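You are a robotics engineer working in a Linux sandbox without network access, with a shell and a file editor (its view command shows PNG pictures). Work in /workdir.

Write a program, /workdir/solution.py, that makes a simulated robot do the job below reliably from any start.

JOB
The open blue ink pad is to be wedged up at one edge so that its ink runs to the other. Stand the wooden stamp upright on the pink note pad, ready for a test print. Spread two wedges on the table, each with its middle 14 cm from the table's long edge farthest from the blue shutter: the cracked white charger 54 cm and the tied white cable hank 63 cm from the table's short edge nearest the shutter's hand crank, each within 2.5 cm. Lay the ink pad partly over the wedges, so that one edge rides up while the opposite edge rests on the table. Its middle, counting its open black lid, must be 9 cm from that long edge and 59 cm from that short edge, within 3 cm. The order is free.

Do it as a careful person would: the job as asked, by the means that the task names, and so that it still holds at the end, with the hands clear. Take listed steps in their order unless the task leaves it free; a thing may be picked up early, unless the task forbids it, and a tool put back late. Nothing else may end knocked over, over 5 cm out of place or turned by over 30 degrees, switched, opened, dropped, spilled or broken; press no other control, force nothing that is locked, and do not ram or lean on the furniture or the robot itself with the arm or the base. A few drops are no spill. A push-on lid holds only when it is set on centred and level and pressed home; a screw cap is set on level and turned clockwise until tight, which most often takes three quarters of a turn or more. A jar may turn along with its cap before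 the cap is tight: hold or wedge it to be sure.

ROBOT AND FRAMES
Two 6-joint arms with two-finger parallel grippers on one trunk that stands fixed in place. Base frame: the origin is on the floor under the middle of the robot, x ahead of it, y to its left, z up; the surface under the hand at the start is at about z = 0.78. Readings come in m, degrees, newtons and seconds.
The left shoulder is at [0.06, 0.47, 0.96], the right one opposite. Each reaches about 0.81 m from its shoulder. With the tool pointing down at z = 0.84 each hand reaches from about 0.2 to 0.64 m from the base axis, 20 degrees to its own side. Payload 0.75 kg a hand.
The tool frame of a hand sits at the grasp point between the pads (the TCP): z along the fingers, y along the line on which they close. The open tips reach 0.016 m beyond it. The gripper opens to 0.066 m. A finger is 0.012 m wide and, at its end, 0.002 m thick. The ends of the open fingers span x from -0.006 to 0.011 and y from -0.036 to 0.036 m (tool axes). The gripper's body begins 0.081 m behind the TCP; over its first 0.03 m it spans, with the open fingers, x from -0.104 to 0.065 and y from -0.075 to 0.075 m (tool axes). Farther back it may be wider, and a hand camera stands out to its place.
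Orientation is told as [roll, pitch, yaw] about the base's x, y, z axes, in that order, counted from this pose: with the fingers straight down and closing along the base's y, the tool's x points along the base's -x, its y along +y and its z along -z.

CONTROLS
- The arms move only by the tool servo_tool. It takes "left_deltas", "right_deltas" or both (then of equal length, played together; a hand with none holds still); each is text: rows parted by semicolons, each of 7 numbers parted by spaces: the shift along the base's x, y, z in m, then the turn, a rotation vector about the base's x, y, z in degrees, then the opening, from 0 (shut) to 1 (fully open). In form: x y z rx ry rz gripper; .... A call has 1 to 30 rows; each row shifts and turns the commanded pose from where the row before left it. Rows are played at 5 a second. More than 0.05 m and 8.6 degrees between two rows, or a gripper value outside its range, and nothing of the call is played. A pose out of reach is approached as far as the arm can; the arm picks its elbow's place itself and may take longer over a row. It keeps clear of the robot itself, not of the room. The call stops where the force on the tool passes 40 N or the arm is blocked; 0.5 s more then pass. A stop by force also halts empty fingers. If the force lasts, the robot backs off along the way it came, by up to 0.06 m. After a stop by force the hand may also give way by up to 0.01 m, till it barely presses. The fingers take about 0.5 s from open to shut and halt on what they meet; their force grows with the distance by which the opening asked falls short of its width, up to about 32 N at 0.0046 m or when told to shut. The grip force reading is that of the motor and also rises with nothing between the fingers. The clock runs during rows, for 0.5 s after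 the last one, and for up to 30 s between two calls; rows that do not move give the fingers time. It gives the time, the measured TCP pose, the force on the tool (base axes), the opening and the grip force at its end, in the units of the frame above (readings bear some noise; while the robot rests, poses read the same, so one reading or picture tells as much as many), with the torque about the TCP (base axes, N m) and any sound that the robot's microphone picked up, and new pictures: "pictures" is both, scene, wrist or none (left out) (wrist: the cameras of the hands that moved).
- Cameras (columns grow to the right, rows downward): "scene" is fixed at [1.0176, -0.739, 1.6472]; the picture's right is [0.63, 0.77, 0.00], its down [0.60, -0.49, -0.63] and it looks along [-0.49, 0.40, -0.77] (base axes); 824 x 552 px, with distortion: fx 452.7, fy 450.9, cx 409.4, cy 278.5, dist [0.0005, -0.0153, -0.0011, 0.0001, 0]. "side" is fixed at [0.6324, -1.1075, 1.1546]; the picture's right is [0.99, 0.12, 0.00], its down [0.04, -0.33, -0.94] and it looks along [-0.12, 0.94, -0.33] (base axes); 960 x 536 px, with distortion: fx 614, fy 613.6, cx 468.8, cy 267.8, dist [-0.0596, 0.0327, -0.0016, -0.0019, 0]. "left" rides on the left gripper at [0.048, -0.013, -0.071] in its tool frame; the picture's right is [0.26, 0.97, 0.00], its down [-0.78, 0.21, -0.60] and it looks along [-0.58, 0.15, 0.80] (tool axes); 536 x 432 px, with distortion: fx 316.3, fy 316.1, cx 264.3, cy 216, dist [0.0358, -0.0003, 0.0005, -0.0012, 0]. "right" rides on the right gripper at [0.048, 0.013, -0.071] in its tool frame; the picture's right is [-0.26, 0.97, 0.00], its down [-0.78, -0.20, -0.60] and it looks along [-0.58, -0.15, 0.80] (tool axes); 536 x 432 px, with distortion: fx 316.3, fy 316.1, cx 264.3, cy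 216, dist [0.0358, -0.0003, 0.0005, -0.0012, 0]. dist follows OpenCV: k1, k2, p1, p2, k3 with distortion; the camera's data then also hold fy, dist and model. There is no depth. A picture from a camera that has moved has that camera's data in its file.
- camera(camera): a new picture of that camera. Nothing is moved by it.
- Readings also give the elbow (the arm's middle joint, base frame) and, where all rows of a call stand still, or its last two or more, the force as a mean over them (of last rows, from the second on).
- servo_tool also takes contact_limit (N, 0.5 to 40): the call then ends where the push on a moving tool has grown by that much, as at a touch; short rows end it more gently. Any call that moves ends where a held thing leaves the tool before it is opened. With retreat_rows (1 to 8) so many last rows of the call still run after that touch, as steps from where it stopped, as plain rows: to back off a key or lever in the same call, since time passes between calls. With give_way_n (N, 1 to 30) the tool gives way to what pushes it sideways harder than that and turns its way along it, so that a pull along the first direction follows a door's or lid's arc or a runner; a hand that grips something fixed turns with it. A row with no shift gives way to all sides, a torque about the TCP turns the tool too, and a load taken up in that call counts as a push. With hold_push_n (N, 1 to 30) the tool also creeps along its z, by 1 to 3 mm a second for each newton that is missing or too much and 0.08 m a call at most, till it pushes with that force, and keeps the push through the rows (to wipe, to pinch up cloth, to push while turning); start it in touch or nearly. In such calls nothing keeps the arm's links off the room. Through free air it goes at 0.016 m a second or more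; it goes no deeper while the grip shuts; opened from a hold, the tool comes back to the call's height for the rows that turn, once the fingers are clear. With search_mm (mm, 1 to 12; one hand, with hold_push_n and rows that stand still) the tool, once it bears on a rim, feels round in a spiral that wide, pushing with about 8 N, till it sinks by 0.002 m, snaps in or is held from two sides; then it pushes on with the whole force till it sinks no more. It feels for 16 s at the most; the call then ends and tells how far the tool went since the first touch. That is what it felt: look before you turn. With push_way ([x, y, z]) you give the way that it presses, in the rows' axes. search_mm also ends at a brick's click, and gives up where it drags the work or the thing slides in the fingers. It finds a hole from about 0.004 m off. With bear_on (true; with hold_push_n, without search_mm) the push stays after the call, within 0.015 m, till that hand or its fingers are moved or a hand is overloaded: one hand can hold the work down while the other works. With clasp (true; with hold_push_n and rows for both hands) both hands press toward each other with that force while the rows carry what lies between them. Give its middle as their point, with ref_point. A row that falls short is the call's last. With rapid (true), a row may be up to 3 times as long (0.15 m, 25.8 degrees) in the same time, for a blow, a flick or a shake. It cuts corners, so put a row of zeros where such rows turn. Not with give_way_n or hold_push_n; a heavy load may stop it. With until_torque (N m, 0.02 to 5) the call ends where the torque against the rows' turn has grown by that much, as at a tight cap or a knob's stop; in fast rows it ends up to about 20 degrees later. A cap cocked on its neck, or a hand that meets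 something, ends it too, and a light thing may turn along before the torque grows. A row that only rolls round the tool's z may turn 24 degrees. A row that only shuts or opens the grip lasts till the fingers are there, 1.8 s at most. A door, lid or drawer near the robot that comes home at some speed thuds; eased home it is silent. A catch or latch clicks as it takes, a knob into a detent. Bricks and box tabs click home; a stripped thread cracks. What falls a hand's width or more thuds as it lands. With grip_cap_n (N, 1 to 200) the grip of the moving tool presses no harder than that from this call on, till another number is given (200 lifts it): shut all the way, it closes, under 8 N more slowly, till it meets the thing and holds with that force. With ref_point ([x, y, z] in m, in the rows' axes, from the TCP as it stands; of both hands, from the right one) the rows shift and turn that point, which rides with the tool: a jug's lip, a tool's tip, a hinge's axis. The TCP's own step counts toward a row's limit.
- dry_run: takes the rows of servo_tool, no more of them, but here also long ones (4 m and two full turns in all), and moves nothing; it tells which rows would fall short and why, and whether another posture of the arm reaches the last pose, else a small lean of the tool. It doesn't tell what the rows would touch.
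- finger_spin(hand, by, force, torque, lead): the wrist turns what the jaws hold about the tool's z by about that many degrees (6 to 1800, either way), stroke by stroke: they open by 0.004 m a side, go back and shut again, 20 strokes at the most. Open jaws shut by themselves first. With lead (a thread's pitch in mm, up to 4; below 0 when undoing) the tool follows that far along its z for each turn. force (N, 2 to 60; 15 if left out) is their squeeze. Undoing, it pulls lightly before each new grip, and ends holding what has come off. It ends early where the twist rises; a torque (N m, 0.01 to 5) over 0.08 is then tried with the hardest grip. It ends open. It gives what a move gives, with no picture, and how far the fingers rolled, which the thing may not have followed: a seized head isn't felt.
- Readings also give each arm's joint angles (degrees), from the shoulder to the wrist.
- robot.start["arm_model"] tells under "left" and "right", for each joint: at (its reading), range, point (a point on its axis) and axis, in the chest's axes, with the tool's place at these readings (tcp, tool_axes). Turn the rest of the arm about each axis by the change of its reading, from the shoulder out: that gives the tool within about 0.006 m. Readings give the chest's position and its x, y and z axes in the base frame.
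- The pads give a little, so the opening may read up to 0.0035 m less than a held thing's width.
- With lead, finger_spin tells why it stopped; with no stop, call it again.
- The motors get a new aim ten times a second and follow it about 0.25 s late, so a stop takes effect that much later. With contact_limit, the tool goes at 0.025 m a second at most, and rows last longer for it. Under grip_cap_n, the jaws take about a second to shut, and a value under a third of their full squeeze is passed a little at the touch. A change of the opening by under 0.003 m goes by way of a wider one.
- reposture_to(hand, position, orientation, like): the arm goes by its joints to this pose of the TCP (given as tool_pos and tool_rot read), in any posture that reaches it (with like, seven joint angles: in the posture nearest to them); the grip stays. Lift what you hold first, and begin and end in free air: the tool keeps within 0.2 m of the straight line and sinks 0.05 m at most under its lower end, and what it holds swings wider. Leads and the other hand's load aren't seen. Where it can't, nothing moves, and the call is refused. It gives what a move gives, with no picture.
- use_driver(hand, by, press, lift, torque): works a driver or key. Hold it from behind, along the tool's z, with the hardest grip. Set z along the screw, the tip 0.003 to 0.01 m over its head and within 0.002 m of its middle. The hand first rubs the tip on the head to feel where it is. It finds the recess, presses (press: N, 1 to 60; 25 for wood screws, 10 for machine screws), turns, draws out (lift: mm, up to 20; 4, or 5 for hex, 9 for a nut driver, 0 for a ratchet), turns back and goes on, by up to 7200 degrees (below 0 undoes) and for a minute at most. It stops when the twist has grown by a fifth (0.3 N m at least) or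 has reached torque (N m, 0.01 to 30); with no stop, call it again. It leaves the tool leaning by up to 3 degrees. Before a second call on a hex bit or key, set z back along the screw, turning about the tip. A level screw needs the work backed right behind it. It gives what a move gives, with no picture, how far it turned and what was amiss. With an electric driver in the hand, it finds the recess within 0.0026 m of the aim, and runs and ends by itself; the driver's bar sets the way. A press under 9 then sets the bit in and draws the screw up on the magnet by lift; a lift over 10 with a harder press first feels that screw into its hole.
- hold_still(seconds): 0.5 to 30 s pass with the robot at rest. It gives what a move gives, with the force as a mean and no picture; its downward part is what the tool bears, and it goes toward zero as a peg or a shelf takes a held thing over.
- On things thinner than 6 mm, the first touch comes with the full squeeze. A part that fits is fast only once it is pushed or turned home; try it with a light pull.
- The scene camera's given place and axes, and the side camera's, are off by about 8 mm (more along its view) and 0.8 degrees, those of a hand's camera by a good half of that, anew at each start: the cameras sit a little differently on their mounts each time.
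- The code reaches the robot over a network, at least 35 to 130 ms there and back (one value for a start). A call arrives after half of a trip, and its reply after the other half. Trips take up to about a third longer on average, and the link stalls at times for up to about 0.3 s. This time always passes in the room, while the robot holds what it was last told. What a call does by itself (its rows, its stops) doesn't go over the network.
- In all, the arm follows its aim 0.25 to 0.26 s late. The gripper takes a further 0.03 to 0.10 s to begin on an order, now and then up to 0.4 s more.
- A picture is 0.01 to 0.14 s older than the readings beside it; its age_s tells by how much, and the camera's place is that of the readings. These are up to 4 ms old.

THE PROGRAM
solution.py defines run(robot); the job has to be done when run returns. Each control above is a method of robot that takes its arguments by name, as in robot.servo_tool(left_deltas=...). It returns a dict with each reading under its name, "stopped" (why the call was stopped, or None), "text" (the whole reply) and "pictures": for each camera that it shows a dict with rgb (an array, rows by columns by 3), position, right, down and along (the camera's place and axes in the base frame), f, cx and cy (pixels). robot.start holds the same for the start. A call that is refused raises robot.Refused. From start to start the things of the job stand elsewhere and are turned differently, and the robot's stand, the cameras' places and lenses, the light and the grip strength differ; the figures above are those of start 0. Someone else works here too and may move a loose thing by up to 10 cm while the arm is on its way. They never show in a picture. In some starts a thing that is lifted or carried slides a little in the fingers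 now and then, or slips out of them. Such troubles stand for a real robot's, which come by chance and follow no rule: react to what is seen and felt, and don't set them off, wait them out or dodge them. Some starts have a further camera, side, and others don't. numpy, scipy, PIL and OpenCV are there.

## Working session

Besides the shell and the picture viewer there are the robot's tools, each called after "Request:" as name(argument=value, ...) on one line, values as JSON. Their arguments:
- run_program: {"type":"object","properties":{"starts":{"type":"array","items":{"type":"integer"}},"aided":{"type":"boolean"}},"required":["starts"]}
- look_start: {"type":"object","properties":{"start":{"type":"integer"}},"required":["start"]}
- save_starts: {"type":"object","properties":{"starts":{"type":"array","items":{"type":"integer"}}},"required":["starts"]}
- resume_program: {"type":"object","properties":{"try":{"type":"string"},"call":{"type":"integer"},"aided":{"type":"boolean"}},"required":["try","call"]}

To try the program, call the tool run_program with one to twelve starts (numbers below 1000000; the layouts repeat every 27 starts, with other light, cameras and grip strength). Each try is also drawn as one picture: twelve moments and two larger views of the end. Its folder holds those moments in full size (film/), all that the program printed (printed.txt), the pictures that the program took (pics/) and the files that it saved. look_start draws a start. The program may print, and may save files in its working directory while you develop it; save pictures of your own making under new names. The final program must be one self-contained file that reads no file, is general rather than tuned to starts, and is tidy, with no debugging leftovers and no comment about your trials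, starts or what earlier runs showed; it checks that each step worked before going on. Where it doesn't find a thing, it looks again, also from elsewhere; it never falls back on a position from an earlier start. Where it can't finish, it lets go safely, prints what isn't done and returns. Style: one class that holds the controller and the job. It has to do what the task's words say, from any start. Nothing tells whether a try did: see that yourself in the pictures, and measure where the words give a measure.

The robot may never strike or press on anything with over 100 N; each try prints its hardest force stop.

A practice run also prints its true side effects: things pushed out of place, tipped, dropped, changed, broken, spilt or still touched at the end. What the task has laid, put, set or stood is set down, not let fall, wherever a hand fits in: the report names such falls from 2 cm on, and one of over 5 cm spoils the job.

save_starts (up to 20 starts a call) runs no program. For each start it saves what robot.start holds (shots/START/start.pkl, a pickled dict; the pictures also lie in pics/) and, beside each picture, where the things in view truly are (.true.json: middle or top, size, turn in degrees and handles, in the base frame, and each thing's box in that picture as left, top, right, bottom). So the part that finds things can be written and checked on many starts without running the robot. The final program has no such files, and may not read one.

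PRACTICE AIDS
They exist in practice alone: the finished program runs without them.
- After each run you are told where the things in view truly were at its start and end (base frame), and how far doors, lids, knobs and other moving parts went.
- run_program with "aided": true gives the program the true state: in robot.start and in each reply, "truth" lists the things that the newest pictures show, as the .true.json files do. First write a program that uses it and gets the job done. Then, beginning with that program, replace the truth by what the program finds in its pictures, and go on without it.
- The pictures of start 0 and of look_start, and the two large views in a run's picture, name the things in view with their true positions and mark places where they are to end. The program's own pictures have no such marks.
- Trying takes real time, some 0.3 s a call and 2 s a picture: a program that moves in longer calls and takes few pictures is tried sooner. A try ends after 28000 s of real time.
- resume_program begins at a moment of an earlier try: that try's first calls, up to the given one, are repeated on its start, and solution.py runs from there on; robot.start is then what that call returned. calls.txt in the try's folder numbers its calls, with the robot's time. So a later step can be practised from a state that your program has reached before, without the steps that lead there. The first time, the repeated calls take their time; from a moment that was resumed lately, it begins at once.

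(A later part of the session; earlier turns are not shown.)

```bash
cd /workdir && cat build.sh && wc -l src/* && cat src/a_head.py src/b_geom.py
```

```text
#!/bin/bash
cd /workdir
cat src/a_head.py src/b_geom.py src/c_table.py src/d_things.py src/e_job.py > solution.py
cp solution.py sol.py
[ -n "$1" ] && cat "$@" >> solution.py
python3 -m py_compile solution.py
   37 src/a_head.py
  116 src/b_geom.py
  223 src/c_table.py
  234 src/d_things.py
  624 src/e_job.py
 1234 total
from collections import Counter
from itertools import product
from types import SimpleNamespace

import cv2
import numpy as np
from scipy.ndimage import map_coordinates
from scipy.optimize import least_squares, minimize
from scipy.spatial.transform import Rotation

TABLE_Z = 0.78
TABLE = np.array([0.76, 1.22])
MAP_STEP = 0.002
UP = np.array([0.0, 0.0, 1.0])
TOOL_DOWN = np.diag([-1.0, 1.0, -1.0])
FULL_OPENING = 0.066
TIP = np.array([0.003, 0.0, 0.016])
JOINTS = [0, 1, 3, 4, 5, 6]
FRICTION_LAG = np.radians([0.17, 0.85, 0.3, 0.2, 0.27, 0.25])

REACH = 0.597
HAND_LENGTH = 0.2
BOX_HEIGHT = 0.061
FOUND = 0.4
UNSEEN = 0.6

# Where the middles belong, in the table's frame: its origin is under the table's middle, its axes are the base's.
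CORNER = TABLE / 2 * (-1, 1)
TARGETS = {'charger': CORNER + (0.14, -0.54), 'hank': CORNER + (0.14, -0.63), 'pad': CORNER + (0.09, -0.59)}

# The wedges differ in height, so the tilted pad meets them at different spans from its foot. Turning the whole
# arrangement a little lets both lie near their targets.
SPANS = {'charger': 0.088, 'hank': 0.043}
PAD_TILT = np.radians(16.5)
PAD_YAW = 0.1
SUPPORTS = {'pad': ('charger', 'hank'), 'stamp': ('notes',), 'charger': (), 'hank': ()}


# ---------------------------------------------------------------- geometry

def first(pair):
    return pair[0]


def turn(vector):
    return cv2.Rodrigues(np.asarray(vector, float))[0]


def yawed(angle):
    return turn(UP * angle)


def turn_between(a, b):
    """Rotation vector that takes orientation a to orientation b."""
    return Rotation.from_matrix(b @ a.T).as_rotvec()


def grid(low, high, step, z):
    x, y = np.meshgrid(np.arange(low[0], high[0], step), np.arange(low[1], high[1], step), indexing='ij')
    return np.stack([x, y, np.full_like(x, z)], -1)


def tool_pose(arm, q):
    """TCP position, tool axes and Jacobian for the joint angles q."""
    R, t, axes, points = np.eye(3), np.zeros(3), [], []
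    for axis, point, angle in zip(arm.axes, arm.points, q - arm.q0):
        axes.append(R @ axis)
        points.append(R @ point + t)
        joint = turn(axis * angle)
        t, R = t + R @ (point - joint @ point), R @ joint
    p = R @ arm.p0 + t
    return p, R @ arm.R0, np.c_[np.cross(axes, p - np.array(points)), axes].T


def joint_angles(arm, p, R, q):
    """Joint angles near q that put the tool at the pose, or as near to it as they get."""
    for _ in range(40):
        at, axes, jacobian = tool_pose(arm, q)
        miss = np.r_[p - at, turn_between(axes, R)]
        if abs(miss).max() < 1e-5:
            break
        step = jacobian.T @ np.linalg.solve(jacobian @ jacobian.T + 1e-4 * np.eye(6), miss)
        q = q + step * min(1.0, 0.4 / abs(step).max())
        q[2] = max(q[2], 0.4)
    return q


def error_kernel(arm, postures, others):
    """Covariance between the errors of the read tool pose in two lists of postures."""
    def causes(q):
        _, R, jacobian = tool_pose(arm, q)
        return np.c_[jacobian * (0.01, 0.01, 0.01, 0.03, 0.03, 0.03), 0.012 * np.eye(6, 3),
                     np.kron(np.diag([0.008, 0.03]), R)]

    shared = np.concatenate([causes(q) for q in postures]) @ np.concatenate([causes(q) for q in others]).T
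    apart = (np.array(postures)[:, None] - np.array(others)) / (0.6, 0.6, 0.8, 1.0, 1.0, 1.5)
    return shared + np.kron(np.exp(-0.5 * (apart ** 2).sum(2)), np.diag(np.repeat([0.002, 0.008], 3) ** 2))


# ---------------------------------------------------------------- cameras

def make_view(picture):
    u, _, vt = np.linalg.svd(np.array([picture['right'], picture['down'], picture['along']], float).T)
    rgb = np.asarray(picture['rgb'])[..., :3].astype(np.float32)
    return SimpleNamespace(R=u @ vt, C=np.array(picture['position'], float), rgb=rgb, memo={},
                           f=np.array([picture['f'], picture.get('fy', picture['f'])], float),
                           c=np.array([picture['cx'], picture['cy']], float),
                           dist=np.array(picture.get('dist', np.zeros(5)), float))


def moved(view, R, C):
    return SimpleNamespace(**{**vars(view), 'R': R, 'C': C})


def project(view, points):
    local = (np.asarray(points, float) - view.C) @ view.R
    depth = np.maximum(local[..., 2], 1e-3)
    x, y = np.clip(local[..., 0] / depth, -1.6, 1.6), np.clip(local[..., 1] / depth, -1.6, 1.6)
    k1, k2, p1, p2, k3 = view.dist
    r2 = x * x + y * y
    k = 1 + r2 * (k1 + r2 * (k2 + r2 * k3))
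    bent = np.stack([x * k + 2 * p1 * x * y + p2 * (r2 + 2 * x * x), y * k + p1 * (r2 + 2 * y * y) + 2 * p2 * x * y], -1)
    return bent * view.f + view.c


def rays(view, pixels):
    matrix = np.array([[view.f[0], 0, view.c[0]], [0, view.f[1], view.c[1]], [0, 0, 1]])
    flat = cv2.undistortPoints(np.asarray(pixels, float).reshape(-1, 1, 2), matrix, view.dist).reshape(-1, 2)
    return np.c_[flat, np.ones(len(flat))] @ view.R.T


def on_plane(view, pixels, z):
    along = rays(view, pixels)
    return view.C + along * ((z - view.C[2]) / along[:, 2])[:, None]


def inside(view, pixels, margin=2):
    return ((pixels >= margin) & (pixels < np.array(view.rgb.shape[1::-1]) - 1 - margin)).all(-1)


def sample(image, pixels):
    """Values of the image at a two-dimensional array of pixels."""
    pixels = np.asarray(pixels, np.float32)
    return cv2.remap(image, pixels[..., 0], pixels[..., 1], cv2.INTER_LINEAR, borderMode=cv2.BORDER_REPLICATE)


def tones(view, blur=0.6):
    """Log brightness, redness (over green) and yellowness (green over blue) of each pixel."""
    if blur not in view.memo:
        r, g, b = np.moveaxis(np.log(cv2.GaussianBlur(view.rgb, (0, 0), blur) + 6), 2, 0)
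        view.memo[blur] = np.dstack([(r + g + b) / 3, r - g, g - b])
    return view.memo[blur]
```

```bash
cd /workdir && cat src/c_table.py src/d_things.py
```

```text
# ---------------------------------------------------------------- the table as a reference

GROUND = grid(0.006 - TABLE / 2, TABLE / 2 - 0.006, MAP_STEP, TABLE_Z)


def table_edge(view, axis, sign, reach):
    """Pixels along one edge of the table top, sought within reach of where the view expects it."""
    along = np.linspace(-0.48, 0.48, 160) * TABLE[1 - axis]
    across = np.arange(-reach - 0.04, reach + 0.015, 0.001)
    points = np.full((len(along), len(across), 3), TABLE_Z)
    points[..., axis] = sign * (TABLE[axis] / 2 + across)
    points[..., 1 - axis] = along[:, None]
    pixels = project(view, points)
    seen = inside(view, pixels)
    strip = cv2.blur(sample(tones(view), pixels), (1, 3))
    change = np.linalg.norm((strip - np.median(strip[:, :30], 1)[:, None]) / (0.45, 0.10, 0.16), axis=2)
    off_table = cv2.blur(np.clip(2 * change - 0.8, 0, 1), (11, 1))
    gain = (np.roll(off_table, -6, 1) - 1.5 * np.roll(off_table, 6, 1)).clip(0)
    gain *= np.roll(seen, -6, 1) & np.roll(seen, 12, 1) & (abs(across) <= reach)
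    rows, best, line = np.arange(len(along)), 4.0, None
    for slope in np.linspace(-0.8, 0.8, 51) * reach:
        columns = np.arange(len(across)) + np.round(slope * along / 0.001).astype(int)[:, None]
        columns = columns.clip(0, len(across) - 1)
        total = np.take_along_axis(gain, columns, 1).sum(0)
        if total.max() > best:
            best, line = total.max(), columns[:, total.argmax()]
    if line is None:
        return np.zeros((0, 2))
    near = (line[:, None] + np.arange(-5, 6)).clip(0, len(across) - 1)
    colour = np.exp(strip[..., :1]) * (strip * (0, 1, 1) + (1, 0, 0))
    steep = np.take_along_axis(np.linalg.norm(np.gradient(colour, axis=1), axis=2), near, 1)
    weight = (steep - 0.5 * steep.max(1, keepdims=True)).clip(1e-9)
    edge = (pixels[rows[:, None], near] * weight[..., None]).sum(1) / weight.sum(1)[:, None]
    return edge[gain[rows, line] > 0.4]


def find_table(view):
    """The view re-posed in the table's frame, and that frame's origin in the base frame; None without a table."""
    step = 0.004
    ground = grid((0.0, -0.95), (1.3, 0.95), step, TABLE_Z)
    pixels = project(view, ground)
    top, seen = sample(tones(view), pixels), inside(view, pixels)
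    wood = np.median(top[seen & (abs(ground[..., 0] - 0.6) < 0.2) & (abs(ground[..., 1]) < 0.4)], 0)
    like = np.exp(-0.5 * (((top - wood) / (0.7, 0.08, 0.14)) ** 2).sum(2))
    window = tuple(int(n) for n in TABLE[::-1] / step)
    cover = cv2.boxFilter(np.where(seen, like - 0.45, 0), -1, window, borderType=cv2.BORDER_CONSTANT)
    x = np.r_[np.zeros(4), ground[np.unravel_index(cover.argmax(), cover.shape)][:2]]

    def posed(x):
        return moved(view, turn(x[:3]) @ view.R, view.C - (x[4], x[5], x[3]))

    def misses(x):
        e = [on_plane(posed(x), edge, TABLE_Z)[:, axis] * sign - TABLE[axis] / 2 for axis, sign, edge in edges]
        e = np.concatenate(e) / 0.002
        return np.r_[0.3 * e / (1 + e * e) ** 0.25, x[:3] / 0.012, x[3] / 0.008]

    for reach in (0.07, 0.03, 0.012):
        edges = [(axis, sign, table_edge(posed(x), axis, sign, reach)) for axis in (0, 1) for sign in (-1, 1)]
        edges = [edge for edge in edges if len(edge[2]) > 5]
        if len(edges) < 3:
            return None
        x = least_squares(misses, x, x_scale=0.01).x
    return posed(x), np.r_[x[4:], 0]


def wood_tones(view, blur=0.6):
    """Tones counted from those of the bare table top in this view."""
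    if 'wood' not in view.memo:
        pixels = project(view, GROUND[::2, ::2])
        tone = sample(tones(view), pixels)[inside(view, pixels)]
        if len(tone) < 50:
            tone = tones(view).reshape(-1, 3)
        view.memo['wood'] = np.median(tone[tone[:, 2] > np.percentile(tone[:, 2], 90) - 0.15], 0)
    return tones(view, blur) - view.memo['wood']


def top_view(view, ground):
    """Log brightness of the table top as if seen from above, and a mask of where it is bare wood."""
    if 'bare' not in view.memo:
        tone = wood_tones(view, 1.0)
        bare = ((tone > (-0.9, -0.09, -0.15)) & (tone < (0.55, 0.2, 0.25))).all(2)
        view.memo['bare'] = cv2.erode(bare.astype(np.float32), np.ones((5, 5)))
        view.memo['levels'] = [tones(view, blur)[..., 0].copy() for blur in (0.3, 1.0, 2.0, 4.0)]
    pixels = project(view, ground).astype(np.float32)
    a, b = np.gradient(pixels, axis=(0, 1))
    level = np.log2(np.sqrt(abs(a[..., 0] * b[..., 1] - a[..., 1] * b[..., 0])).clip(1, 8))
    light = sum(sample(image, pixels) * (1 - abs(level - k)).clip(0) for k, image in enumerate(view.memo['levels']))
    steep = np.linalg.norm(ground - view.C, axis=2) < 3.2 * (view.C[2] - TABLE_Z)
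    return light, ((sample(view.memo['bare'], pixels) > 0.99) & inside(view, pixels) & steep).astype(np.float32)


def grain(light, mask, fine, coarse):
    """The wood's grain between two scales, freed of shading and contrast."""
    def smooth(image, sigma):
        return cv2.GaussianBlur(image * mask, (0, 0), sigma) / (cv2.GaussianBlur(mask, (0, 0), sigma) + 1e-4)

    band = smooth(light, fine) - smooth(light, coarse)
    return band / np.sqrt(smooth(band * band, 2 * coarse) + 0.008 ** 2)


def locate(view, table_map, pivot, doubt):
    """The view's true pose, from matching the grain that it shows with the table's map; None without a match.

    The given pose is doubted by doubt = (radians, metres), with turns taken about the pivot.
    """
    i, j = np.nonzero(top_view(view, GROUND[::4, ::4])[1])
    if len(i) < 60:
        return None
    window = np.s_[max(4 * i.min() - 30, 0):4 * i.max() + 30, max(4 * j.min() - 30, 0):4 * j.max() + 30]
    ground, map_light, map_mask = GROUND[window], table_map[0][window], table_map[1][window]
    prior = np.diag(np.repeat(doubt, 3) ** -2.0)

    def posed(x):
        return moved(view, turn(x[:3]) @ view.R, pivot + turn(x[:3]) @ (view.C - pivot) + x[3:])

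    def flow(x, points, ways):
        """How far the points on the table shift in the given ways with each part of the pose."""
        sight = points - posed(x).C
        normal = np.c_[ways, -(ways * sight[:, :2]).sum(1) / sight[:, 2]]
        return np.c_[np.cross(points - pivot - x[3:], normal), normal]

    def match_patches(x):
        light, mask = top_view(posed(x), ground)
        seen, known = grain(light, mask, 1.2, 6) * mask, np.pad(grain(map_light, map_mask, 1.2, 6) * map_mask, 32)
        stride, points, shifts = int(np.clip(np.sqrt(mask.sum() / 120), 6, 20)), [], []
        for i in range(0, seen.shape[0] - 32, stride):
            for j in range(0, seen.shape[1] - 40, stride):
                if mask[i:i + 32, j:j + 40].mean() > 0.5:
                    fit = cv2.matchTemplate(known[i:i + 96, j:j + 104], seen[i:i + 32, j:j + 40], cv2.TM_CCORR)
                    points.append(ground[i + 16, j + 20])
                    shifts.append(np.unravel_index(fit.argmax(), fit.shape))
        if len(points) < 4:
            return x
        spread = np.array([0.002, 0.004])
        shifts = (np.array(shifts) - 32) * MAP_STEP / spread
        slopes = np.stack([flow(x, np.array(points), np.tile(way, (len(points), 1))) for way in np.eye(2) / spread], 1)
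        random, trials = np.random.default_rng(0), []
        for _ in range(150):
            use = random.choice(len(points), 2, replace=False)
            for _ in range(3):
                J = slopes[use].reshape(-1, 6)
                step = np.linalg.solve(J.T @ J + prior, J.T @ shifts[use].ravel() - prior @ x)
                miss = np.linalg.norm(slopes @ step - shifts, axis=1)
                use = miss < 2.5
            trials.append((np.exp(-miss ** 2 / 4).sum() - 0.1 * (x + step) @ prior @ (x + step), x + step))
        return max(trials, key=first)[1]

    def align(x, fine, coarse):
        light, mask = top_view(posed(x), ground)
        mask *= map_mask
        use = cv2.erode(mask, np.ones((3, 3))) > 0
        use[::2] = False
        if use.sum() < 400:
            return x, 0.0
        seen, known = grain(light, mask, fine, coarse)[use], grain(map_light, mask, fine, coarse)
        layers, sight = [known, *np.gradient(known, MAP_STEP)], (ground[use] - posed(x).C) @ posed(x).R
        for _ in range(8):
            now = posed(x)
            along = sight @ now.R.T
            hits = now.C + along * ((TABLE_Z - now.C[2]) / along[:, 2])[:, None]
            cells = (hits[:, :2] - ground[0, 0, :2]).T / MAP_STEP
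            found = np.stack([map_coordinates(layer, cells, order=1) for layer in layers], 1)
            J, miss = flow(x, hits, found[:, 1:]), seen - found[:, 0]
            weight = 1 / (1 + (miss / 0.8) ** 2) / (10 * fine ** 2)
            x = x + 1.3 * np.linalg.solve(J.T @ (J * weight[:, None]) + prior, J.T @ (weight * miss) - prior @ x)
        return x, np.corrcoef(seen, found[:, 0])[0, 1]

    for spin in (None, 0.0, 0.07, -0.07):
        x = np.zeros(6) if spin is None else match_patches(np.r_[0, 0, spin, 0, 0, 0])
        for fine, coarse in ((2.5, 10), (1.2, 6), (1.2, 6)):
            x, likeness = align(x, fine, coarse)
        view.memo['likeness'] = likeness
        if likeness > (0.8 if spin is None else 0.7) and x @ prior @ x < 60:
            return posed(x)
    return None


def fit_outline(image, outline, upward, doubt, reaches):
    """The parameters x with which the pixels outline(x) lie on the image's edges, and the share of them that does.

    The image rises across each edge in the way given by upward.
    """
    x = np.zeros(len(doubt))
    for reach in reaches:
        probes = outline(x)[:, None] + np.arange(-reach, reach, 0.25)[:, None] * upward[:, None]
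        rise = np.gradient(sample(image, probes), axis=1)
        weight = (rise - 0.6 * rise.max(1, keepdims=True)).clip(1e-9)[..., None]
        edges = (probes * weight).sum(1) / weight.sum(1)

        def misses(x):
            e = ((outline(x) - edges) * upward).sum(1) / 0.5
            return np.r_[0.5 * e / (1 + e * e) ** 0.25, x / doubt]

        x = least_squares(misses, x, x_scale=doubt).x
    return x, (abs(misses(x)[:len(upward)]) < 0.6).mean()


def outline_normals(view, lines):
    way = np.gradient(project(view, lines), axis=1)
    return way[..., ::-1] * (1, -1) / np.linalg.norm(way, axis=2, keepdims=True)


def find_mount(view, opening):
    """A hand camera's true pose in the tool frame, from the outline of the open fingers; None if it is unclear."""
    corner_a, corner_b = np.array([0.0084, opening / 2 + 0.0004, 0.0169]), np.array([-0.0018, opening / 2, 0.0161])
    outline = [(corner_a + (0.0051, 0.0106, -0.025), corner_a), (corner_a, corner_b),
               (corner_b, corner_b + (-0.0137, 0.0036, -0.04))]
    share = np.linspace(0.08, 0.92, 24)[:, None]
    lines = np.array([(a + share * (b - a)) * (1, side, 1) for side in (-1, 1) for a, b in outline])
    outward = (outline_normals(view, lines) * np.repeat([1, -1], 3)[:, None, None]).reshape(-1, 2)
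    points = lines.reshape(-1, 3)
    slope = np.dstack(np.gradient(tones(view, 2.0)[..., 0])[::-1]).clip(-0.08, 0.08)
    steps = np.arange(-0.012, 0.0121, 0.001)
    shifts = np.stack(np.meshgrid(steps, steps, 1.4 * steps), -1).reshape(-1, 1, 3) @ view.R.T
    shift = shifts[(sample(slope, project(view, points - shifts)) * outward).sum((1, 2)).argmax(), 0]

    def posed(x):
        return moved(view, turn(x[:3]) @ view.R, view.C + shift + x[3:])

    x, share = fit_outline(np.exp(tones(view)[..., 0]), lambda x: project(posed(x), points), outward,
                           np.repeat([0.006, 0.004], 3), (5, 2.5))
    return posed(x) if share > 0.8 else None


# ---------------------------------------------------------------- the things and how they look

def face(length, width, z, x=0.0, y=0.0):
    """Points that fill a level rectangle."""
    a, b = np.meshgrid(np.linspace(-0.5, 0.5, 6), np.linspace(-0.5, 0.5, 6))
    return np.c_[x + length * a.ravel(), y + width * b.ravel(), np.full(a.size, z)]


def rim(length, width, z, x=0.0, y=0.0):
    """Points along the sides of a level rectangle."""
    share, end = np.linspace(-0.42, 0.42, 8), np.full(8, 0.5)
    return np.c_[x + length * np.r_[share, share, end, -end], y + width * np.r_[end, -end, share, share], np.full(32, z)]


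def hoop(length, width, z, x=0.0):
    """Points along a level ellipse."""
    angle = np.arange(16) * np.pi / 8
    return np.c_[x + length / 2 * np.cos(angle), width / 2 * np.sin(angle), np.full(16, z)]


def loops(z):
    return np.r_[hoop(0.038, 0.018, z, -0.022), hoop(0.038, 0.018, z, 0.022)]


# A thing's origin is the middle of its underside, and fingers close along its y. Its solids are (middle, size).
# Its looks are (colour, weight, points); under a negative weight the points should not show the colour.
MODELS = {
    'stack': SimpleNamespace(
        solids=[((0, 0, 0.061), (0.145, 0.19, 0.122))],
        looks=[('lit carton', 2, np.r_[face(0.11, 0.15, 0.122), rim(0.128, 0.168, 0.122)]),
               ('carton', 1, rim(0.125, 0.165, 0.004)), ('lit carton', -1, rim(0.145, 0.185, 0.122))]),
    'box': SimpleNamespace(solids=[((0, 0, BOX_HEIGHT / 2), (0.085, 0.135, BOX_HEIGHT))]),
    'pad': SimpleNamespace(
        solids=[((0, 0, 0.008), (0.11, 0.144, 0.016))], grip=(0, 0, 0.008), width=0.002, opening=0.036,
        lid_walls=[(0, (0.054, 0.02, 0.004), np.pi / 2), (0, (-0.054, 0.02, 0.004), np.pi / 2), (1, (0, 0.071, 0.004), 0)],
        looks=[('felt', 2, np.r_[face(0.09, 0.05, 0.014, y=-0.037), rim(0.1, 0.0625, 0.014, y=-0.037)]),
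               ('felt', -1, rim(0.1065, 0.069, 0.015, y=-0.037)), ('grey', 1, rim(0.105, 0.065, 0.006, y=0.037))]),
    'sheet': SimpleNamespace(
        solids=[((0, 0, 0), (0.208, 0.146, 0.001))],
        looks=[('paper', 2, np.r_[face(0.17, 0.11, 0), rim(0.196, 0.134, 0)]), ('paper', -1, rim(0.208, 0.146, 0))]),
    'notes': SimpleNamespace(
        solids=[((0, 0, 0.005), (0.076, 0.076, 0.01))],
        looks=[('pink', 2, np.r_[face(0.06, 0.06, 0.01), rim(0.074, 0.074, 0.01), rim(0.074, 0.074, 0.002)]),
               ('pink', -1, rim(0.11, 0.11, 0.005))]),
    'stamp': SimpleNamespace(
        solids=[((0, 0, 0.01), (0.062, 0.032, 0.02)), ((0, 0, 0.049), (0.031, 0.031, 0.058))],
        grip=(0, 0, 0.062), width=0.031, opening=0.06, skews=(0,),
        looks=[('orange', 2, np.r_[hoop(0.013, 0.013, 0.034), hoop(0.024, 0.024, 0.05), hoop(0.029, 0.029, 0.062),
                                   hoop(0.02, 0.02, 0.072)]),
               ('orange', 1.5, np.r_[rim(0.059, 0.029, 0.018), rim(0.058, 0.028, 0.006)]),
               ('orange', -1, hoop(0.085, 0.085, 0.07))]),
    'charger': SimpleNamespace(
        solids=[((-0.009, 0, 0.013), (0.052, 0.046, 0.026)), ((0.026, 0, 0.013), (0.018, 0.03, 0.006))],
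        grip=(-0.009, 0, 0.013), width=0.046, opening=0.066, skews=(0, 0.22, -0.22, 0.44, -0.44),
        crest=rim(0.052, 0.046, 0.026, -0.009),
        looks=[('white', 2, np.r_[face(0.036, 0.03, 0.026, -0.009), rim(0.046, 0.04, 0.025, -0.009)]),
               ('grey', 1, rim(0.049, 0.043, 0.005, -0.009)), ('white', -1, rim(0.055, 0.049, 0.024, -0.009)),
               ('light', -1, rim(0.11, 0.1, 0.013, -0.009)),
               ('grey', 0.4, np.linspace((0.024, -0.0095, 0.013), (0.033, -0.0095, 0.013), 6))]),
    'hank': SimpleNamespace(
        solids=[((0, 0, 0.008), (0.088, 0.026, 0.016))],
        grip=(0, 0, 0.008), width=0.02, opening=0.06, skews=(0, 0.25, -0.25, 0.5, -0.5, 0.75, -0.75),
        crest=hoop(0.088, 0.026, 0.016),
        looks=[('light', 2, np.r_[loops(0.013), loops(0.005)]), ('grey', 1, np.r_[loops(0.014), loops(0.003)]),
               ('light', -0.5, face(0.004, 0.012, 0.015)), ('light', -1, rim(0.115, 0.055, 0.008))]),
}


def colours(view):
    """Evidence, from -1 to 1, for each colour at each pixel; 0 where the view is hidden."""
    if 'colours' not in view.memo:
        def ramp(value, none, full):
            return ((value - none) / (full - none)).clip(0, 1)

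        light, red, yellow = np.moveaxis(wood_tones(view), 2, 0)
        grey = ramp(yellow, -0.05, -0.13) * ramp(abs(red + 0.05), 0.13, 0.07)
        carton = ramp(red, -0.11, -0.18) * ramp(yellow, -0.65, -0.55)
        found = {'grey': grey, 'white': grey * ramp(light, 0.4, 0.7), 'light': grey * ramp(light, 0.0, 0.35),
                 'carton': carton, 'lit carton': carton * ramp(light, 0.45, 0.7), 'felt': ramp(yellow, -0.4, -0.6),
                 'paper': ramp(light, 0.3, 0.55) * ramp(red, -0.18, -0.11),
                 'pink': ramp(red, 0.05, 0.16) * ramp(yellow, -0.06, -0.2),
                 'orange': ramp(red, 0.035, 0.11) * ramp(yellow, -0.18, -0.08), 'any': np.ones_like(light)}
        view.memo['colours'] = {name: 2 * share - 1 for name, share in found.items()}
    return view.memo['colours']


def blanked(view, bodies):
    """A copy of the view with no evidence where these convex bodies lie."""
    shown = np.ones(view.rgb.shape[:2], np.float32)
    for points in bodies:
        points = points[(points - view.C) @ view.R[:, 2] > 0.015]
        if len(points) > 2:
            cv2.fillConvexPoly(shown, cv2.convexHull(np.round(project(view, points)).astype(np.int32)), 0.0)
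    evidence = {name: image * shown for name, image in colours(view).items()}
    return SimpleNamespace(**{**vars(view), 'memo': {**view.memo, 'colours': evidence}})


def axes_of(pose):
    """Axes of a pose, which is (x, y, z, roll, pitch, yaw)."""
    return Rotation.from_euler('xyz', np.asarray(pose)[..., 3:]).as_matrix()


def twisted(name, pose, angle):
    """A thing's pose after a turn about the upright through its grip."""
    point = pose[:3] + axes_of(pose) @ MODELS[name].grip
    return np.r_[point + yawed(angle) @ (pose[:3] - point), pose[3:5], pose[5] + angle]


def likeness(view, name, poses, every=1, hidden=0.0):
    """How well the view shows the thing at each pose, at most 1; hidden is what its unseen parts count for."""
    axes, total = axes_of(poses).transpose(0, 2, 1), 0
    for colour, weight, points in MODELS[name].looks:
        pixels = project(view, poses[:, None, :3] + points[::every] @ axes).astype(np.float32)
        total += weight * cv2.remap(colours(view)[colour], pixels, None, cv2.INTER_LINEAR).mean(1)
        if hidden:
            total += abs(weight) * hidden * (1 - cv2.remap(colours(view)['any'], pixels, None, cv2.INTER_LINEAR).mean(1))
    return total / sum(abs(weight) for _, weight, _ in MODELS[name].looks)


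def refine(view, name, pose, spread=(0.003, 0.003, 0, 0, 0, 0.04), rounds=9, hidden=0.0):
    """The best likeness within some spread of a pose, and the pose that has it."""
    random, scatter = np.random.default_rng(0), np.diag(np.square(spread))
    for _ in range(rounds):
        poses = random.multivariate_normal(pose, scatter, 160)
        best = poses[np.argsort(likeness(view, name, poses, hidden=hidden))[-20:]]
        pose, scatter = best.mean(0), 0.3 * scatter + 0.7 * np.cov(best.T)
    return likeness(view, name, pose[None], hidden=hidden)[0], pose


def search(view, name, low, high, rest):
    """The best likeness of a thing between two corners, and the pose that has it; rest is (z, roll, pitch)."""
    colour, _, points = MODELS[name].looks[0]
    places, middle = grid(low, high, 0.007, rest[0]), axes_of([0, 0, *rest, 0]) @ points.mean(0)
    pixels = project(view, places + middle[2] * UP)
    nearby = sample(cv2.dilate(colours(view)[colour], np.ones((7, 7))), pixels)
    places = places[(nearby > 0.3) & inside(view, pixels)]
    places = places[::len(places) // 1300 + 1]
    poses = np.concatenate([np.c_[places - yawed(yaw) @ (middle * (1, 1, 0)), np.tile((*rest[1:], yaw), (len(places), 1))]
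                            for yaw in np.radians(np.arange(0, 360, 15))])
    if len(poses):
        poses = poses[np.argsort(-likeness(view, name, poses, every=3))]
    results = []
    while len(poses) and len(results) < 6:
        results.append(refine(view, name, poses[0], (0.004, 0.004, 0, 0, 0, 0.12)))
        apart = poses - poses[0]
        poses = poses[(np.linalg.norm(apart[:, :2], axis=1) > 0.03) | (np.cos(apart[:, 5]) < 0.75)]
    results = [(fit, pose) for fit, pose in results if (abs(pose[:2]) < TABLE / 2 - 0.02).all()]
    return max(results, key=first, default=(-1.0, None))


def read_print(view, pose):
    """The charger's pose, turned by quarter turns to suit its green print: the shorter line is nearer the prongs."""
    face_up = grid((-0.018, -0.018), (0.018, 0.018), 0.0005, 0.013)
    pixels = project(view, pose[:3] + (face_up + MODELS['charger'].grip) @ axes_of(pose).T)
    red, shown = sample(tones(view)[..., 1], pixels), sample(colours(view)['any'], pixels) * inside(view, pixels)
    ink = (np.median(red) - red - 0.04).clip(0) * shown
    if ink.max() < 0.04 or shown.mean() < 0.9 or np.linalg.norm(pose[:3] - view.C) > 0.4:
        return pose
    spots = face_up[..., 0] + 1j * face_up[..., 1]
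    spots -= np.average(spots, weights=ink)
    lengthwise, pointed = (np.average(spots ** power, weights=ink) for power in (2, 3))
    options = [(-(lengthwise * 1j ** (-2 * k)).real + 100 * (pointed * 1j ** (-3 * k)).real, k) for k in range(4)]
    quarters = max(options, key=first)[1]
    return refine(view, 'charger', twisted('charger', pose, quarters * np.pi / 2), hidden=UNSEEN)[1]


def trace_felt(view, pose):
    """The pad's pose, bettered by the outline of its felt where a close view shows that clearly."""
    corners = (0, -0.037, 0.014) + np.array([(1, 1, 0), (-1, 1, 0), (-1, -1, 0), (1, -1, 0)]) * (0.0497, 0.031, 0)
    lines = np.linspace(corners, np.roll(corners, -1, 0), 26, axis=1)[:, 2:-2]
    inward = outline_normals(view, lines @ axes_of(pose).T + pose[:3])
    pixels = project(view, lines @ axes_of(pose).T + pose[:3])
    shown = sample(cv2.erode(abs(colours(view)['felt']), np.ones((9, 9))), pixels + 8 * inward) > 0
    shown &= inside(view, pixels, 8) & (sample(colours(view)['felt'], pixels + 8 * inward) > 0)
    if (shown.sum(1) < 4).any():
        return pose
    x, share = fit_outline(cv2.GaussianBlur(view.rgb[..., 2] - view.rgb[..., 0], (0, 0), 0.7),
                           lambda x: project(view, lines[shown] @ axes_of(pose + x).T + (pose + x)[:3]),
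                           inward[shown], np.repeat([0.02, 0.2], 3), (12, 5, 2.5))
    return pose + x if share > 0.7 else pose


def rest_pad(view, pose):
    """The pad's pose with its tilt, moved along the line of sight onto what it must rest on."""
    _, pose = refine(view, 'pad', pose, (0.004, 0.004, 0.008, 0.05, 0.08, 0.03), rounds=22, hidden=UNSEEN)
    pose = trace_felt(view, pose)
    pose[3:5] *= np.linalg.norm(pose[3:5]) > 0.07
    sight = pose[:3] + axes_of(pose) @ (0, -0.037, 0.014) - view.C
    lowest = bodies('pad', pose)[0][:, 2].min()
    for level in (TABLE_Z, TABLE_Z + BOX_HEIGHT):
        if abs(lowest - level) < 0.016:
            pose[:3] += sight * (level - lowest) / sight[2]
    return refine(view, 'pad', pose, (0.002, 0.002, 0, 0, 0, 0.02), hidden=UNSEEN)[1]


# ---------------------------------------------------------------- room for the hand

def block(middle, size, step=0.025):
    """Points that fill a box."""
    ticks = [m + s * np.linspace(-0.5, 0.5, int(s / step) + 2) for m, s in zip(middle, size)]
    return np.stack(np.meshgrid(*ticks), -1).reshape(-1, 3)


def bodies(name, pose):
    return [block(*solid) @ axes_of(pose).T + pose[:3] for solid in MODELS[name].solids]


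def solids(name, pose):
    return [(pose[:3] + axes_of(pose) @ middle, axes_of(pose), np.array(size) / 2) for middle, size in MODELS[name].solids]


def fingers(opening):
    """Points of each finger in the tool frame."""
    points = np.array([(x, opening / 2 + y, 0.016 - 0.066 * s) for s in np.linspace(0, 1, 8)
                       for x in np.linspace(-0.003 - 0.024 * s, 0.009 + 0.02 * s, 3) for y in (0, 0.002 + 0.028 * s)])
    return [points, points * (1, -1, 1)]


PALM = np.concatenate([block((0, 0, -0.08), (0.06, 0.15, 0.04)), block((0.054, 0, -0.08), (0.03, 0.05, 0.026)),
                       block((-0.078, 0, -0.118), (0.056, 0.048, 0.044)), block((0, 0, -0.17), (0.07, 0.07, 0.13), 0.035)])


def gap(points, obstacles):
    """Distance from the points to the nearest of the boxes."""
    return min((np.linalg.norm((abs((points - middle) @ axes) - half).clip(0), axis=1).min()
                for middle, axes, half in obstacles), default=1.0)


def hand_gap(p, R, opening, obstacles):
    """Room around a hand; its fingertips may come down to the table."""
    palm = PALM @ R.T + p
    return min(gap(np.r_[np.concatenate(fingers(opening)) @ R.T + p, palm], obstacles), palm[:, 2].min() - TABLE_Z - 0.005)
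```

```bash
cd /workdir && sed -n 1,330p src/e_job.py
```

```text
# ---------------------------------------------------------------- the controller and the job

class InkPadJob:
    """Spreads the wedges, stands the stamp on the notes and lays the ink pad over the wedges.

    Poses are true poses in the table's frame. The hands find theirs from the table's grain.
    """

    def __init__(self, robot):
        self.robot = robot
        self.centre = np.zeros(3)
        self.scene = self.map = None
        self.poses = {}
        self.tries = Counter()
        self.arms = [self.make_arm(name) for name in ('left', 'right')]
        self.read(robot.start)

    # ------------------------------------------------------------ arms

    def make_arm(self, name):
        model, chest = self.robot.start['arm_model'][name], np.array(self.robot.start['chest position'])
        axes = np.array(model['axis'])[JOINTS]
        return SimpleNamespace(
            name=name, axes=axes / np.linalg.norm(axes, axis=1, keepdims=True), q0=np.radians(model['at'])[JOINTS],
            points=np.array(model['point'])[JOINTS] + chest, limits=np.radians(model['range'])[JOINTS],
            p0=np.array(model['tcp']) + chest, R0=Rotation.from_matrix(np.array(model['tool_axes']).T).as_matrix(),
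            lag=np.zeros(6), aim=None, order=FULL_OPENING, mount=None, postures=[], errors=[], weights=None, load=None)

    def read(self, reply):
        for arm in self.arms:
            arm.p = np.array(reply[f'{arm.name}_tool_pos'])
            arm.R = Rotation.from_euler('xyz', reply[f'{arm.name}_tool_rot'], degrees=True).as_matrix() @ TOOL_DOWN
            arm.q = joint_angles(arm, arm.p, arm.R, np.radians(reply[f'{arm.name}_joint angles'])[JOINTS])
            arm.opening = reply[f'{arm.name}_opening']

    def error(self, arm, q):
        """The shift and the turn that take the read tool pose to the true one."""
        error = error_kernel(arm, [q], arm.postures) @ arm.weights if arm.postures else np.zeros(6)
        return error[:3] - self.centre, turn(error[3:])

    def learn_error(self, arm, p, R):
        arm.postures.append(arm.q)
        arm.errors.append(np.r_[p + self.centre - arm.p, turn_between(arm.R, R)])
        noise = np.diag(np.tile(np.repeat([0.001, 0.004], 3), len(arm.errors)) ** 2)
        arm.weights = np.linalg.solve(error_kernel(arm, arm.postures, arm.postures) + noise, np.concatenate(arm.errors))

    def hand(self, arm, q=None):
        """The true pose of the hand, now or in a posture."""
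        p, R = (arm.p, arm.R) if q is None else tool_pose(arm, q)[:2]
        shift, twist = self.error(arm, arm.q if q is None else q)
        return p + shift, twist @ R

    def posture(self, arm, p, R):
        """Joint angles for a true pose, with the wrist bent down; a pose out of reach is drawn toward the shoulder."""
        wrist = p + self.centre - HAND_LENGTH * R[:, 2] - arm.points[1]
        heading = -np.arctan2(wrist[1], wrist[0])
        q = np.array([heading, 0.3, 1.4, 0.0, 1.2, heading + np.arctan2(-R[0, 1], R[1, 1])])
        for _ in range(2):
            shift, twist = self.error(arm, q)
            at, axes = p - shift, twist.T @ R
            wrist = at - HAND_LENGTH * axes[:, 2] - arm.points[1]
            excess = max(0.0, 1 - np.sqrt(REACH ** 2 - wrist[2] ** 2) / np.linalg.norm(wrist[:2]))
            q = joint_angles(arm, at - excess * wrist * (1, 1, 0), axes, q)
            if np.sin(q[4]) < 0:
                q[3:] = q[3] + np.pi, -q[4], q[5] + np.pi
        return (q + np.pi) % (2 * np.pi) - np.pi

    def play(self, arm, rows, **options):
        for start in range(0, len(rows), 30):
            text = ';'.join(' '.join(f'{value:.5f}' for value in (*row, arm.order / FULL_OPENING))
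                            for row in rows[start:start + 30])
            reply = self.robot.servo_tool(**{f'{arm.name}_deltas': text}, **options)
            self.read(reply)
            if reply['stopped']:
                arm.lag = np.zeros(6)
                raise RuntimeError(f'the {arm.name} arm stopped: {reply["stopped"]}')
        return reply

    def move(self, arm, *poses, step=0.025):
        """Go through the poses in straight lines, with each joint led by as much as its friction holds it back."""
        q, arm.aim, rows = arm.q, tool_pose(arm, arm.q + arm.lag), []
        for pose in poses:
            q_from, q_to = q, self.posture(arm, *pose)
            p_from, p_to = tool_pose(arm, q_from)[0], tool_pose(arm, q_to)[0]
            count = int(max(np.linalg.norm(p_to - p_from), 0.22 * abs(q_to - q_from).max()) / step) + 1
            for share in np.arange(1, count + 1) / count:
                between = q_from + share * (q_to - q_from)
                ahead = joint_angles(arm, p_from + share * (p_to - p_from), tool_pose(arm, between)[1], between)
                arm.lag = np.clip(arm.lag + 15 * (ahead - q), -FRICTION_LAG, FRICTION_LAG)
                q, before, arm.aim = ahead, arm.aim, tool_pose(arm, ahead + arm.lag)
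                row = np.r_[arm.aim[0] - before[0], np.degrees(turn_between(before[1], arm.aim[1]))]
                parts = int(max(np.linalg.norm(row[:3]) / 0.045, np.linalg.norm(row[3:]) / 8)) + 1
                rows += [row / parts] * parts
        self.play(arm, rows + [np.zeros(6)])
        if arm.q[4] < 0 or np.linalg.norm(arm.p - arm.aim[0]) > 0.06:
            raise RuntimeError(f'the {arm.name} arm has not followed')

    def settle(self, arm, p, R):
        """Correct what is left of a move's error, in free air."""
        for _ in range(2):
            at, axes = self.hand(arm)
            if np.linalg.norm((at - p) * (1, 1, 0.5)) > 0.002 or np.linalg.norm(turn_between(axes, R)) > 0.02:
                self.move(arm, (p, R))

    def descend(self, arm, p, R, within):
        """Go slowly down to a pose, and follow up where friction keeps the hand above it."""
        for _ in range(3):
            self.move(arm, (p, R), step=0.004)
            if self.hand(arm)[0][2] - p[2] < within:
                break

    def touch_down(self, arm, p, R):
        """Descend to a pose just beyond a touch, and take the push off again."""
        self.descend(arm, p, R, 0.0065)
        arm.lag = np.zeros(6)
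        self.play(arm, [np.r_[arm.p - arm.aim[0], np.degrees(turn_between(arm.aim[1], arm.R))], np.zeros(6)])

    def unwind(self, arm):
        """Lift a hand whose wrist has flipped over, and turn the wrist back."""
        self.play(arm, [np.r_[0.02 * UP, 0, 0, 0]] * int(max(1, (TABLE_Z + 0.3 - arm.p[2]) / 0.02)))
        q = self.posture(arm, self.hand(arm)[0], TOOL_DOWN)
        p, R, _ = tool_pose(arm, q)
        angles = Rotation.from_matrix(R @ TOOL_DOWN).as_euler('xyz', degrees=True)
        self.read(self.robot.reposture_to(hand=arm.name, position=p.tolist(), orientation=angles.tolist(),
                                          like=np.insert(np.degrees(q), 2, 0).tolist()))
        arm.lag = np.zeros(6)

    def grip(self, arm, opening):
        if opening != arm.order:
            arm.order = opening
            self.play(arm, [np.zeros(6)] * 3)

    def obstacles(self, *ignored):
        stand = np.array([-TABLE[0] / 2 - 0.22, 0, TABLE_Z]), np.eye(3), np.array([0.2, 1.0, 0.07])
        return [stand] + [solid for name, pose in self.poses.items() if name not in (*ignored, 'sheet')
                          for solid in solids(name, pose)]

    def route_gap(self, arm, postures, obstacles):
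        """The least room around the hand and its load on the way through the postures."""
        least = 1.0
        for q_from, q_to in zip(postures, postures[1:]):
            p_from, p_to = self.hand(arm, q_from)[0], self.hand(arm, q_to)[0]
            twist = self.error(arm, (q_from + q_to) / 2)[1]
            count = int(max(np.linalg.norm(p_to - p_from), 0.1 * abs(q_to - q_from).max()) / 0.015) + 2
            for share in np.linspace(0, 1, count):
                p, R = p_from + share * (p_to - p_from), twist @ tool_pose(arm, q_from + share * (q_to - q_from))[1]
                least = min(least, hand_gap(p, R, max(arm.order, arm.opening), obstacles))
                if arm.load:
                    points = arm.load.points @ R.T + p
                    least = min(least, gap(points, obstacles), points[:, 2].min() - TABLE_Z)
        return least

    def route(self, arm, p, R):
        """Waypoints of the lowest clear way from the hand's pose to another."""
        at, axes = self.hand(arm)
        obstacles = self.obstacles(arm.load.name) if arm.load else self.obstacles()
        margin = 0.012 if arm.load else 0.02
        aside = np.cross(UP, p - at) / (np.linalg.norm((p - at)[:2]) + 0.02)
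        options = []
        for rise in (0.0, 0.008, 0.016, 0.028, 0.045, 0.07, 0.1, 0.14):
            a, b = (np.r_[end[:2], max(at[2], p[2]) + rise] for end in (at, p))
            q_a, q_b = self.posture(arm, a, axes), self.posture(arm, b, R)
            for detour in (0.0, 0.05, -0.05, 0.1, -0.1) if arm.load else (0.0,):
                via = [((a + b) / 2 + detour * aside, self.hand(arm, (q_a + q_b) / 2)[1])] if detour else []
                room = self.route_gap(arm, [q_a, *(self.posture(arm, *pose) for pose in via), q_b], obstacles)
                options.append((room, [(a, axes), *via, (b, R), (p, R)]))
                if room >= margin:
                    return options[-1][1]
        return max(options, key=first)[1]

    def travel(self, arm, p, R):
        self.move(arm, *self.route(arm, p, R))

    def park(self, arm):
        p = arm.points[1] * (1, 0.7, 1) + (0.17, 0, 0.06) - self.centre
        if np.linalg.norm(self.hand(arm)[0] - p) > 0.03:
            self.travel(arm, p, yawed(np.arctan2(-0.3 * arm.points[1][1], 0.3)) @ TOOL_DOWN)
        self.grip(arm, FULL_OPENING)

    def clear_away(self):
        for arm in self.arms:
            self.park(arm)
        return True

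    # ------------------------------------------------------------ seeing

    def scene_view(self):
        view = make_view(self.robot.camera(camera='scene')['pictures']['scene'])
        return moved(view, self.scene.R, self.scene.C) if self.scene else view

    def map_table(self):
        for _ in range(4):
            found = find_table(self.scene_view())
            if found:
                self.scene, self.centre = found
                self.map = top_view(self.scene, GROUND)
                return
        raise RuntimeError('the table was not found')

    def hand_view(self, arm, measure=True):
        """A picture from the hand, at its true pose and with the fingers and their load blanked."""
        view = make_view(self.play(arm, [np.zeros(6)], pictures='wrist')['pictures'][arm.name])
        mount = moved(view, arm.R.T @ view.R, (view.C - arm.p) @ arm.R)
        if not arm.mount and arm.order == FULL_OPENING:
            arm.mount = find_mount(mount, arm.opening)
            if arm.mount:
                arm.postures, arm.errors = [], []
        mount = arm.mount or mount
        p, R = self.hand(arm)
        view = moved(view, R @ mount.R, p + R @ mount.C)
        found = measure and locate(view, self.map, p, (0.02, 0.006) if arm.postures else (0.05, 0.012))
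        if found:
            R = found.R @ mount.R.T
            self.learn_error(arm, found.C - R @ mount.C, R)
            p, R = self.hand(arm)
            view = moved(view, R @ mount.R, p + R @ mount.C)
        hiders = fingers(arm.opening) + ([arm.load.points] if arm.load else [])
        return blanked(view, [points @ R.T + p for points in hiders])

    def view_from_above(self, arm, place):
        """Go where the hand's camera has a good view of the place, and take it."""
        for other in self.arms:
            if other is not arm:
                self.park(other)
        away = place[:2] + self.centre[:2] - arm.points[1][:2]
        axes = yawed(np.arctan2(away[1], away[0]))
        self.grip(arm, FULL_OPENING)
        for back, height in ((0.045, 0.13), (0.07, 0.17), (0.02, 0.2)):
            known = len(arm.postures)
            offset = -max(back, np.linalg.norm(away) - 0.53), -0.018 * np.sign(arm.points[1][1]), height
            self.travel(arm, place[:3] + axes @ offset, axes @ TOOL_DOWN)
            view = self.hand_view(arm)
            if arm.mount and len(arm.postures) != known:
                break
        return view

    def look_at(self, arm, name):
        """Update a thing's pose from above; tells whether it was there."""
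        pose = self.poses[name]
        return self.inspect(self.view_from_above(arm, pose[:3] + axes_of(pose) @ MODELS[name].looks[0][2].mean(0)), name)

    def rests(self, name):
        """The ways in which a thing may rest, as (z, roll, pitch)."""
        if name == 'pad':
            return [(TABLE_Z + BOX_HEIGHT, 0, 0), (TABLE_Z, 0, 0), (TABLE_Z + 0.055 * np.sin(PAD_TILT), 0, -PAD_TILT)]
        if name == 'stamp':
            return [(TABLE_Z, 0, 0), (TABLE_Z + 0.016, np.pi / 2, 0)]
        return [(TABLE_Z, 0, 0)]

    def on_notes(self, pose, within=0.038):
        notes = self.poses.get('notes')
        return notes is not None and abs((pose[:3] - notes[:3]) @ axes_of(notes))[:2].max() < within

    def spot(self, view, name, hiders, near=None, rests=None, trust=0.0):
        """A thing's pose in a view, or None. It is sought near a pose or all over the table.

        Where its known pose is borne out or hidden, that is tried too and favoured by trust.
        """
        view = blanked(view, [body for other in hiders if other in self.poses and other not in (name, 'notes')
                              and (name, other) != ('pad', 'box') for body in bodies(other, self.poses[other])])
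        low, high = (-TABLE / 2, TABLE / 2) if near is None else (near[:2] - 0.14, near[:2] + 0.14)
        fit, pose = max((search(view, name, low, high, rest) for rest in rests or self.rests(name)), key=first)
        if fit > 0 and name == 'pad' and not rests:
            pose = rest_pad(view, pose)
        if fit > 0 and name == 'stamp' and pose[3] < 0.5 and self.on_notes(pose):
            _, pose = refine(view, name, pose + (0, 0, 0.01, 0, 0, 0), (0.006, 0.006, 0, 0, 0, 0.1))
        options = [(FOUND, None)]
        if fit > 0 and likeness(view, name, pose[None])[0] > FOUND:
            options.append((likeness(view, name, pose[None], hidden=UNSEEN)[0], pose))
        if name in self.poses:
            fit, pose = refine(view, name, self.poses[name], hidden=UNSEEN)
            options.append((fit + trust, pose))
        pose = max(options, key=first)[1]
        return read_print(view, pose) if name == 'charger' and pose is not None else pose

    def note(self, name, pose):
        if pose is None:
            self.poses.pop(name, None)
            return
        self.poses[name] = pose
        if name == 'pad' and pose[2] > TABLE_Z + 0.75 * BOX_HEIGHT:
            self.poses['box'] = np.r_[pose[:2], TABLE_Z, 0, 0, pose[5]]

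    def inspect(self, view, name, trust=0.0):
        """Update a thing's pose from a hand's view, or forget it; tells whether it was there."""
        known = self.poses[name]
        self.note(name, self.spot(view, name, self.poses, known, [known[2:5]] if trust else None, trust))
        return name in self.poses

    def survey(self):
        """Check all poses with the scene camera, and have the hands look for what has moved or doesn't show."""
        self.clear_away()
        view, fresh, hiders, doubts = self.scene_view(), not self.poses, ['box'], {}
        for name in ('stack', 'pad', 'sheet', 'notes', 'stamp', 'charger', 'hank'):
            known, movable = self.poses.get(name), name not in ('stack', 'sheet')
            if known is None or movable:
                pose = self.spot(view, name, hiders, rests=self.rests(name)[:1] if name == 'pad' else None, trust=0.1)
                if not movable or (fresh and pose is not None):
                    self.note(name, pose)
                elif known is None or pose is None or self.shift(name, known, pose) > 0.012:
                    doubts[name] = [hint for hint in (known, pose) if hint is not None]
            hiders.append(name)
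        for name, hints in doubts.items():
            self.seek(name, hints)

    def shift(self, name, a, b):
        """How far the place where a thing is gripped lies apart in two of its poses."""
        point = getattr(MODELS[name], 'grip', (0, 0, 0))
        return np.linalg.norm(a[:3] + axes_of(a) @ point - b[:3] - axes_of(b) @ point)

    def nearest_arm(self, place):
        return min(self.arms, key=lambda arm: np.linalg.norm(place[:2] + self.centre[:2] - arm.points[1][:2]))

    def seek(self, name, hints):
        """Look for a thing with the hands' cameras: at the hinted poses, then all over the near side of the table."""
        for hint in hints:
            self.poses[name] = hint
            if self.look_at(self.nearest_arm(hint), name):
                return
        for y, x in product((-0.4, -0.2, 0.0, 0.2, 0.4), (-0.28, -0.1)):
            place = np.array([x, y, TABLE_Z + 0.1])
            arm = self.nearest_arm(place)
            self.note(name, self.spot(self.view_from_above(arm, place), name, self.poses))
            if name in self.poses and self.look_at(arm, name):
                return

    # ------------------------------------------------------------ where things belong
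```

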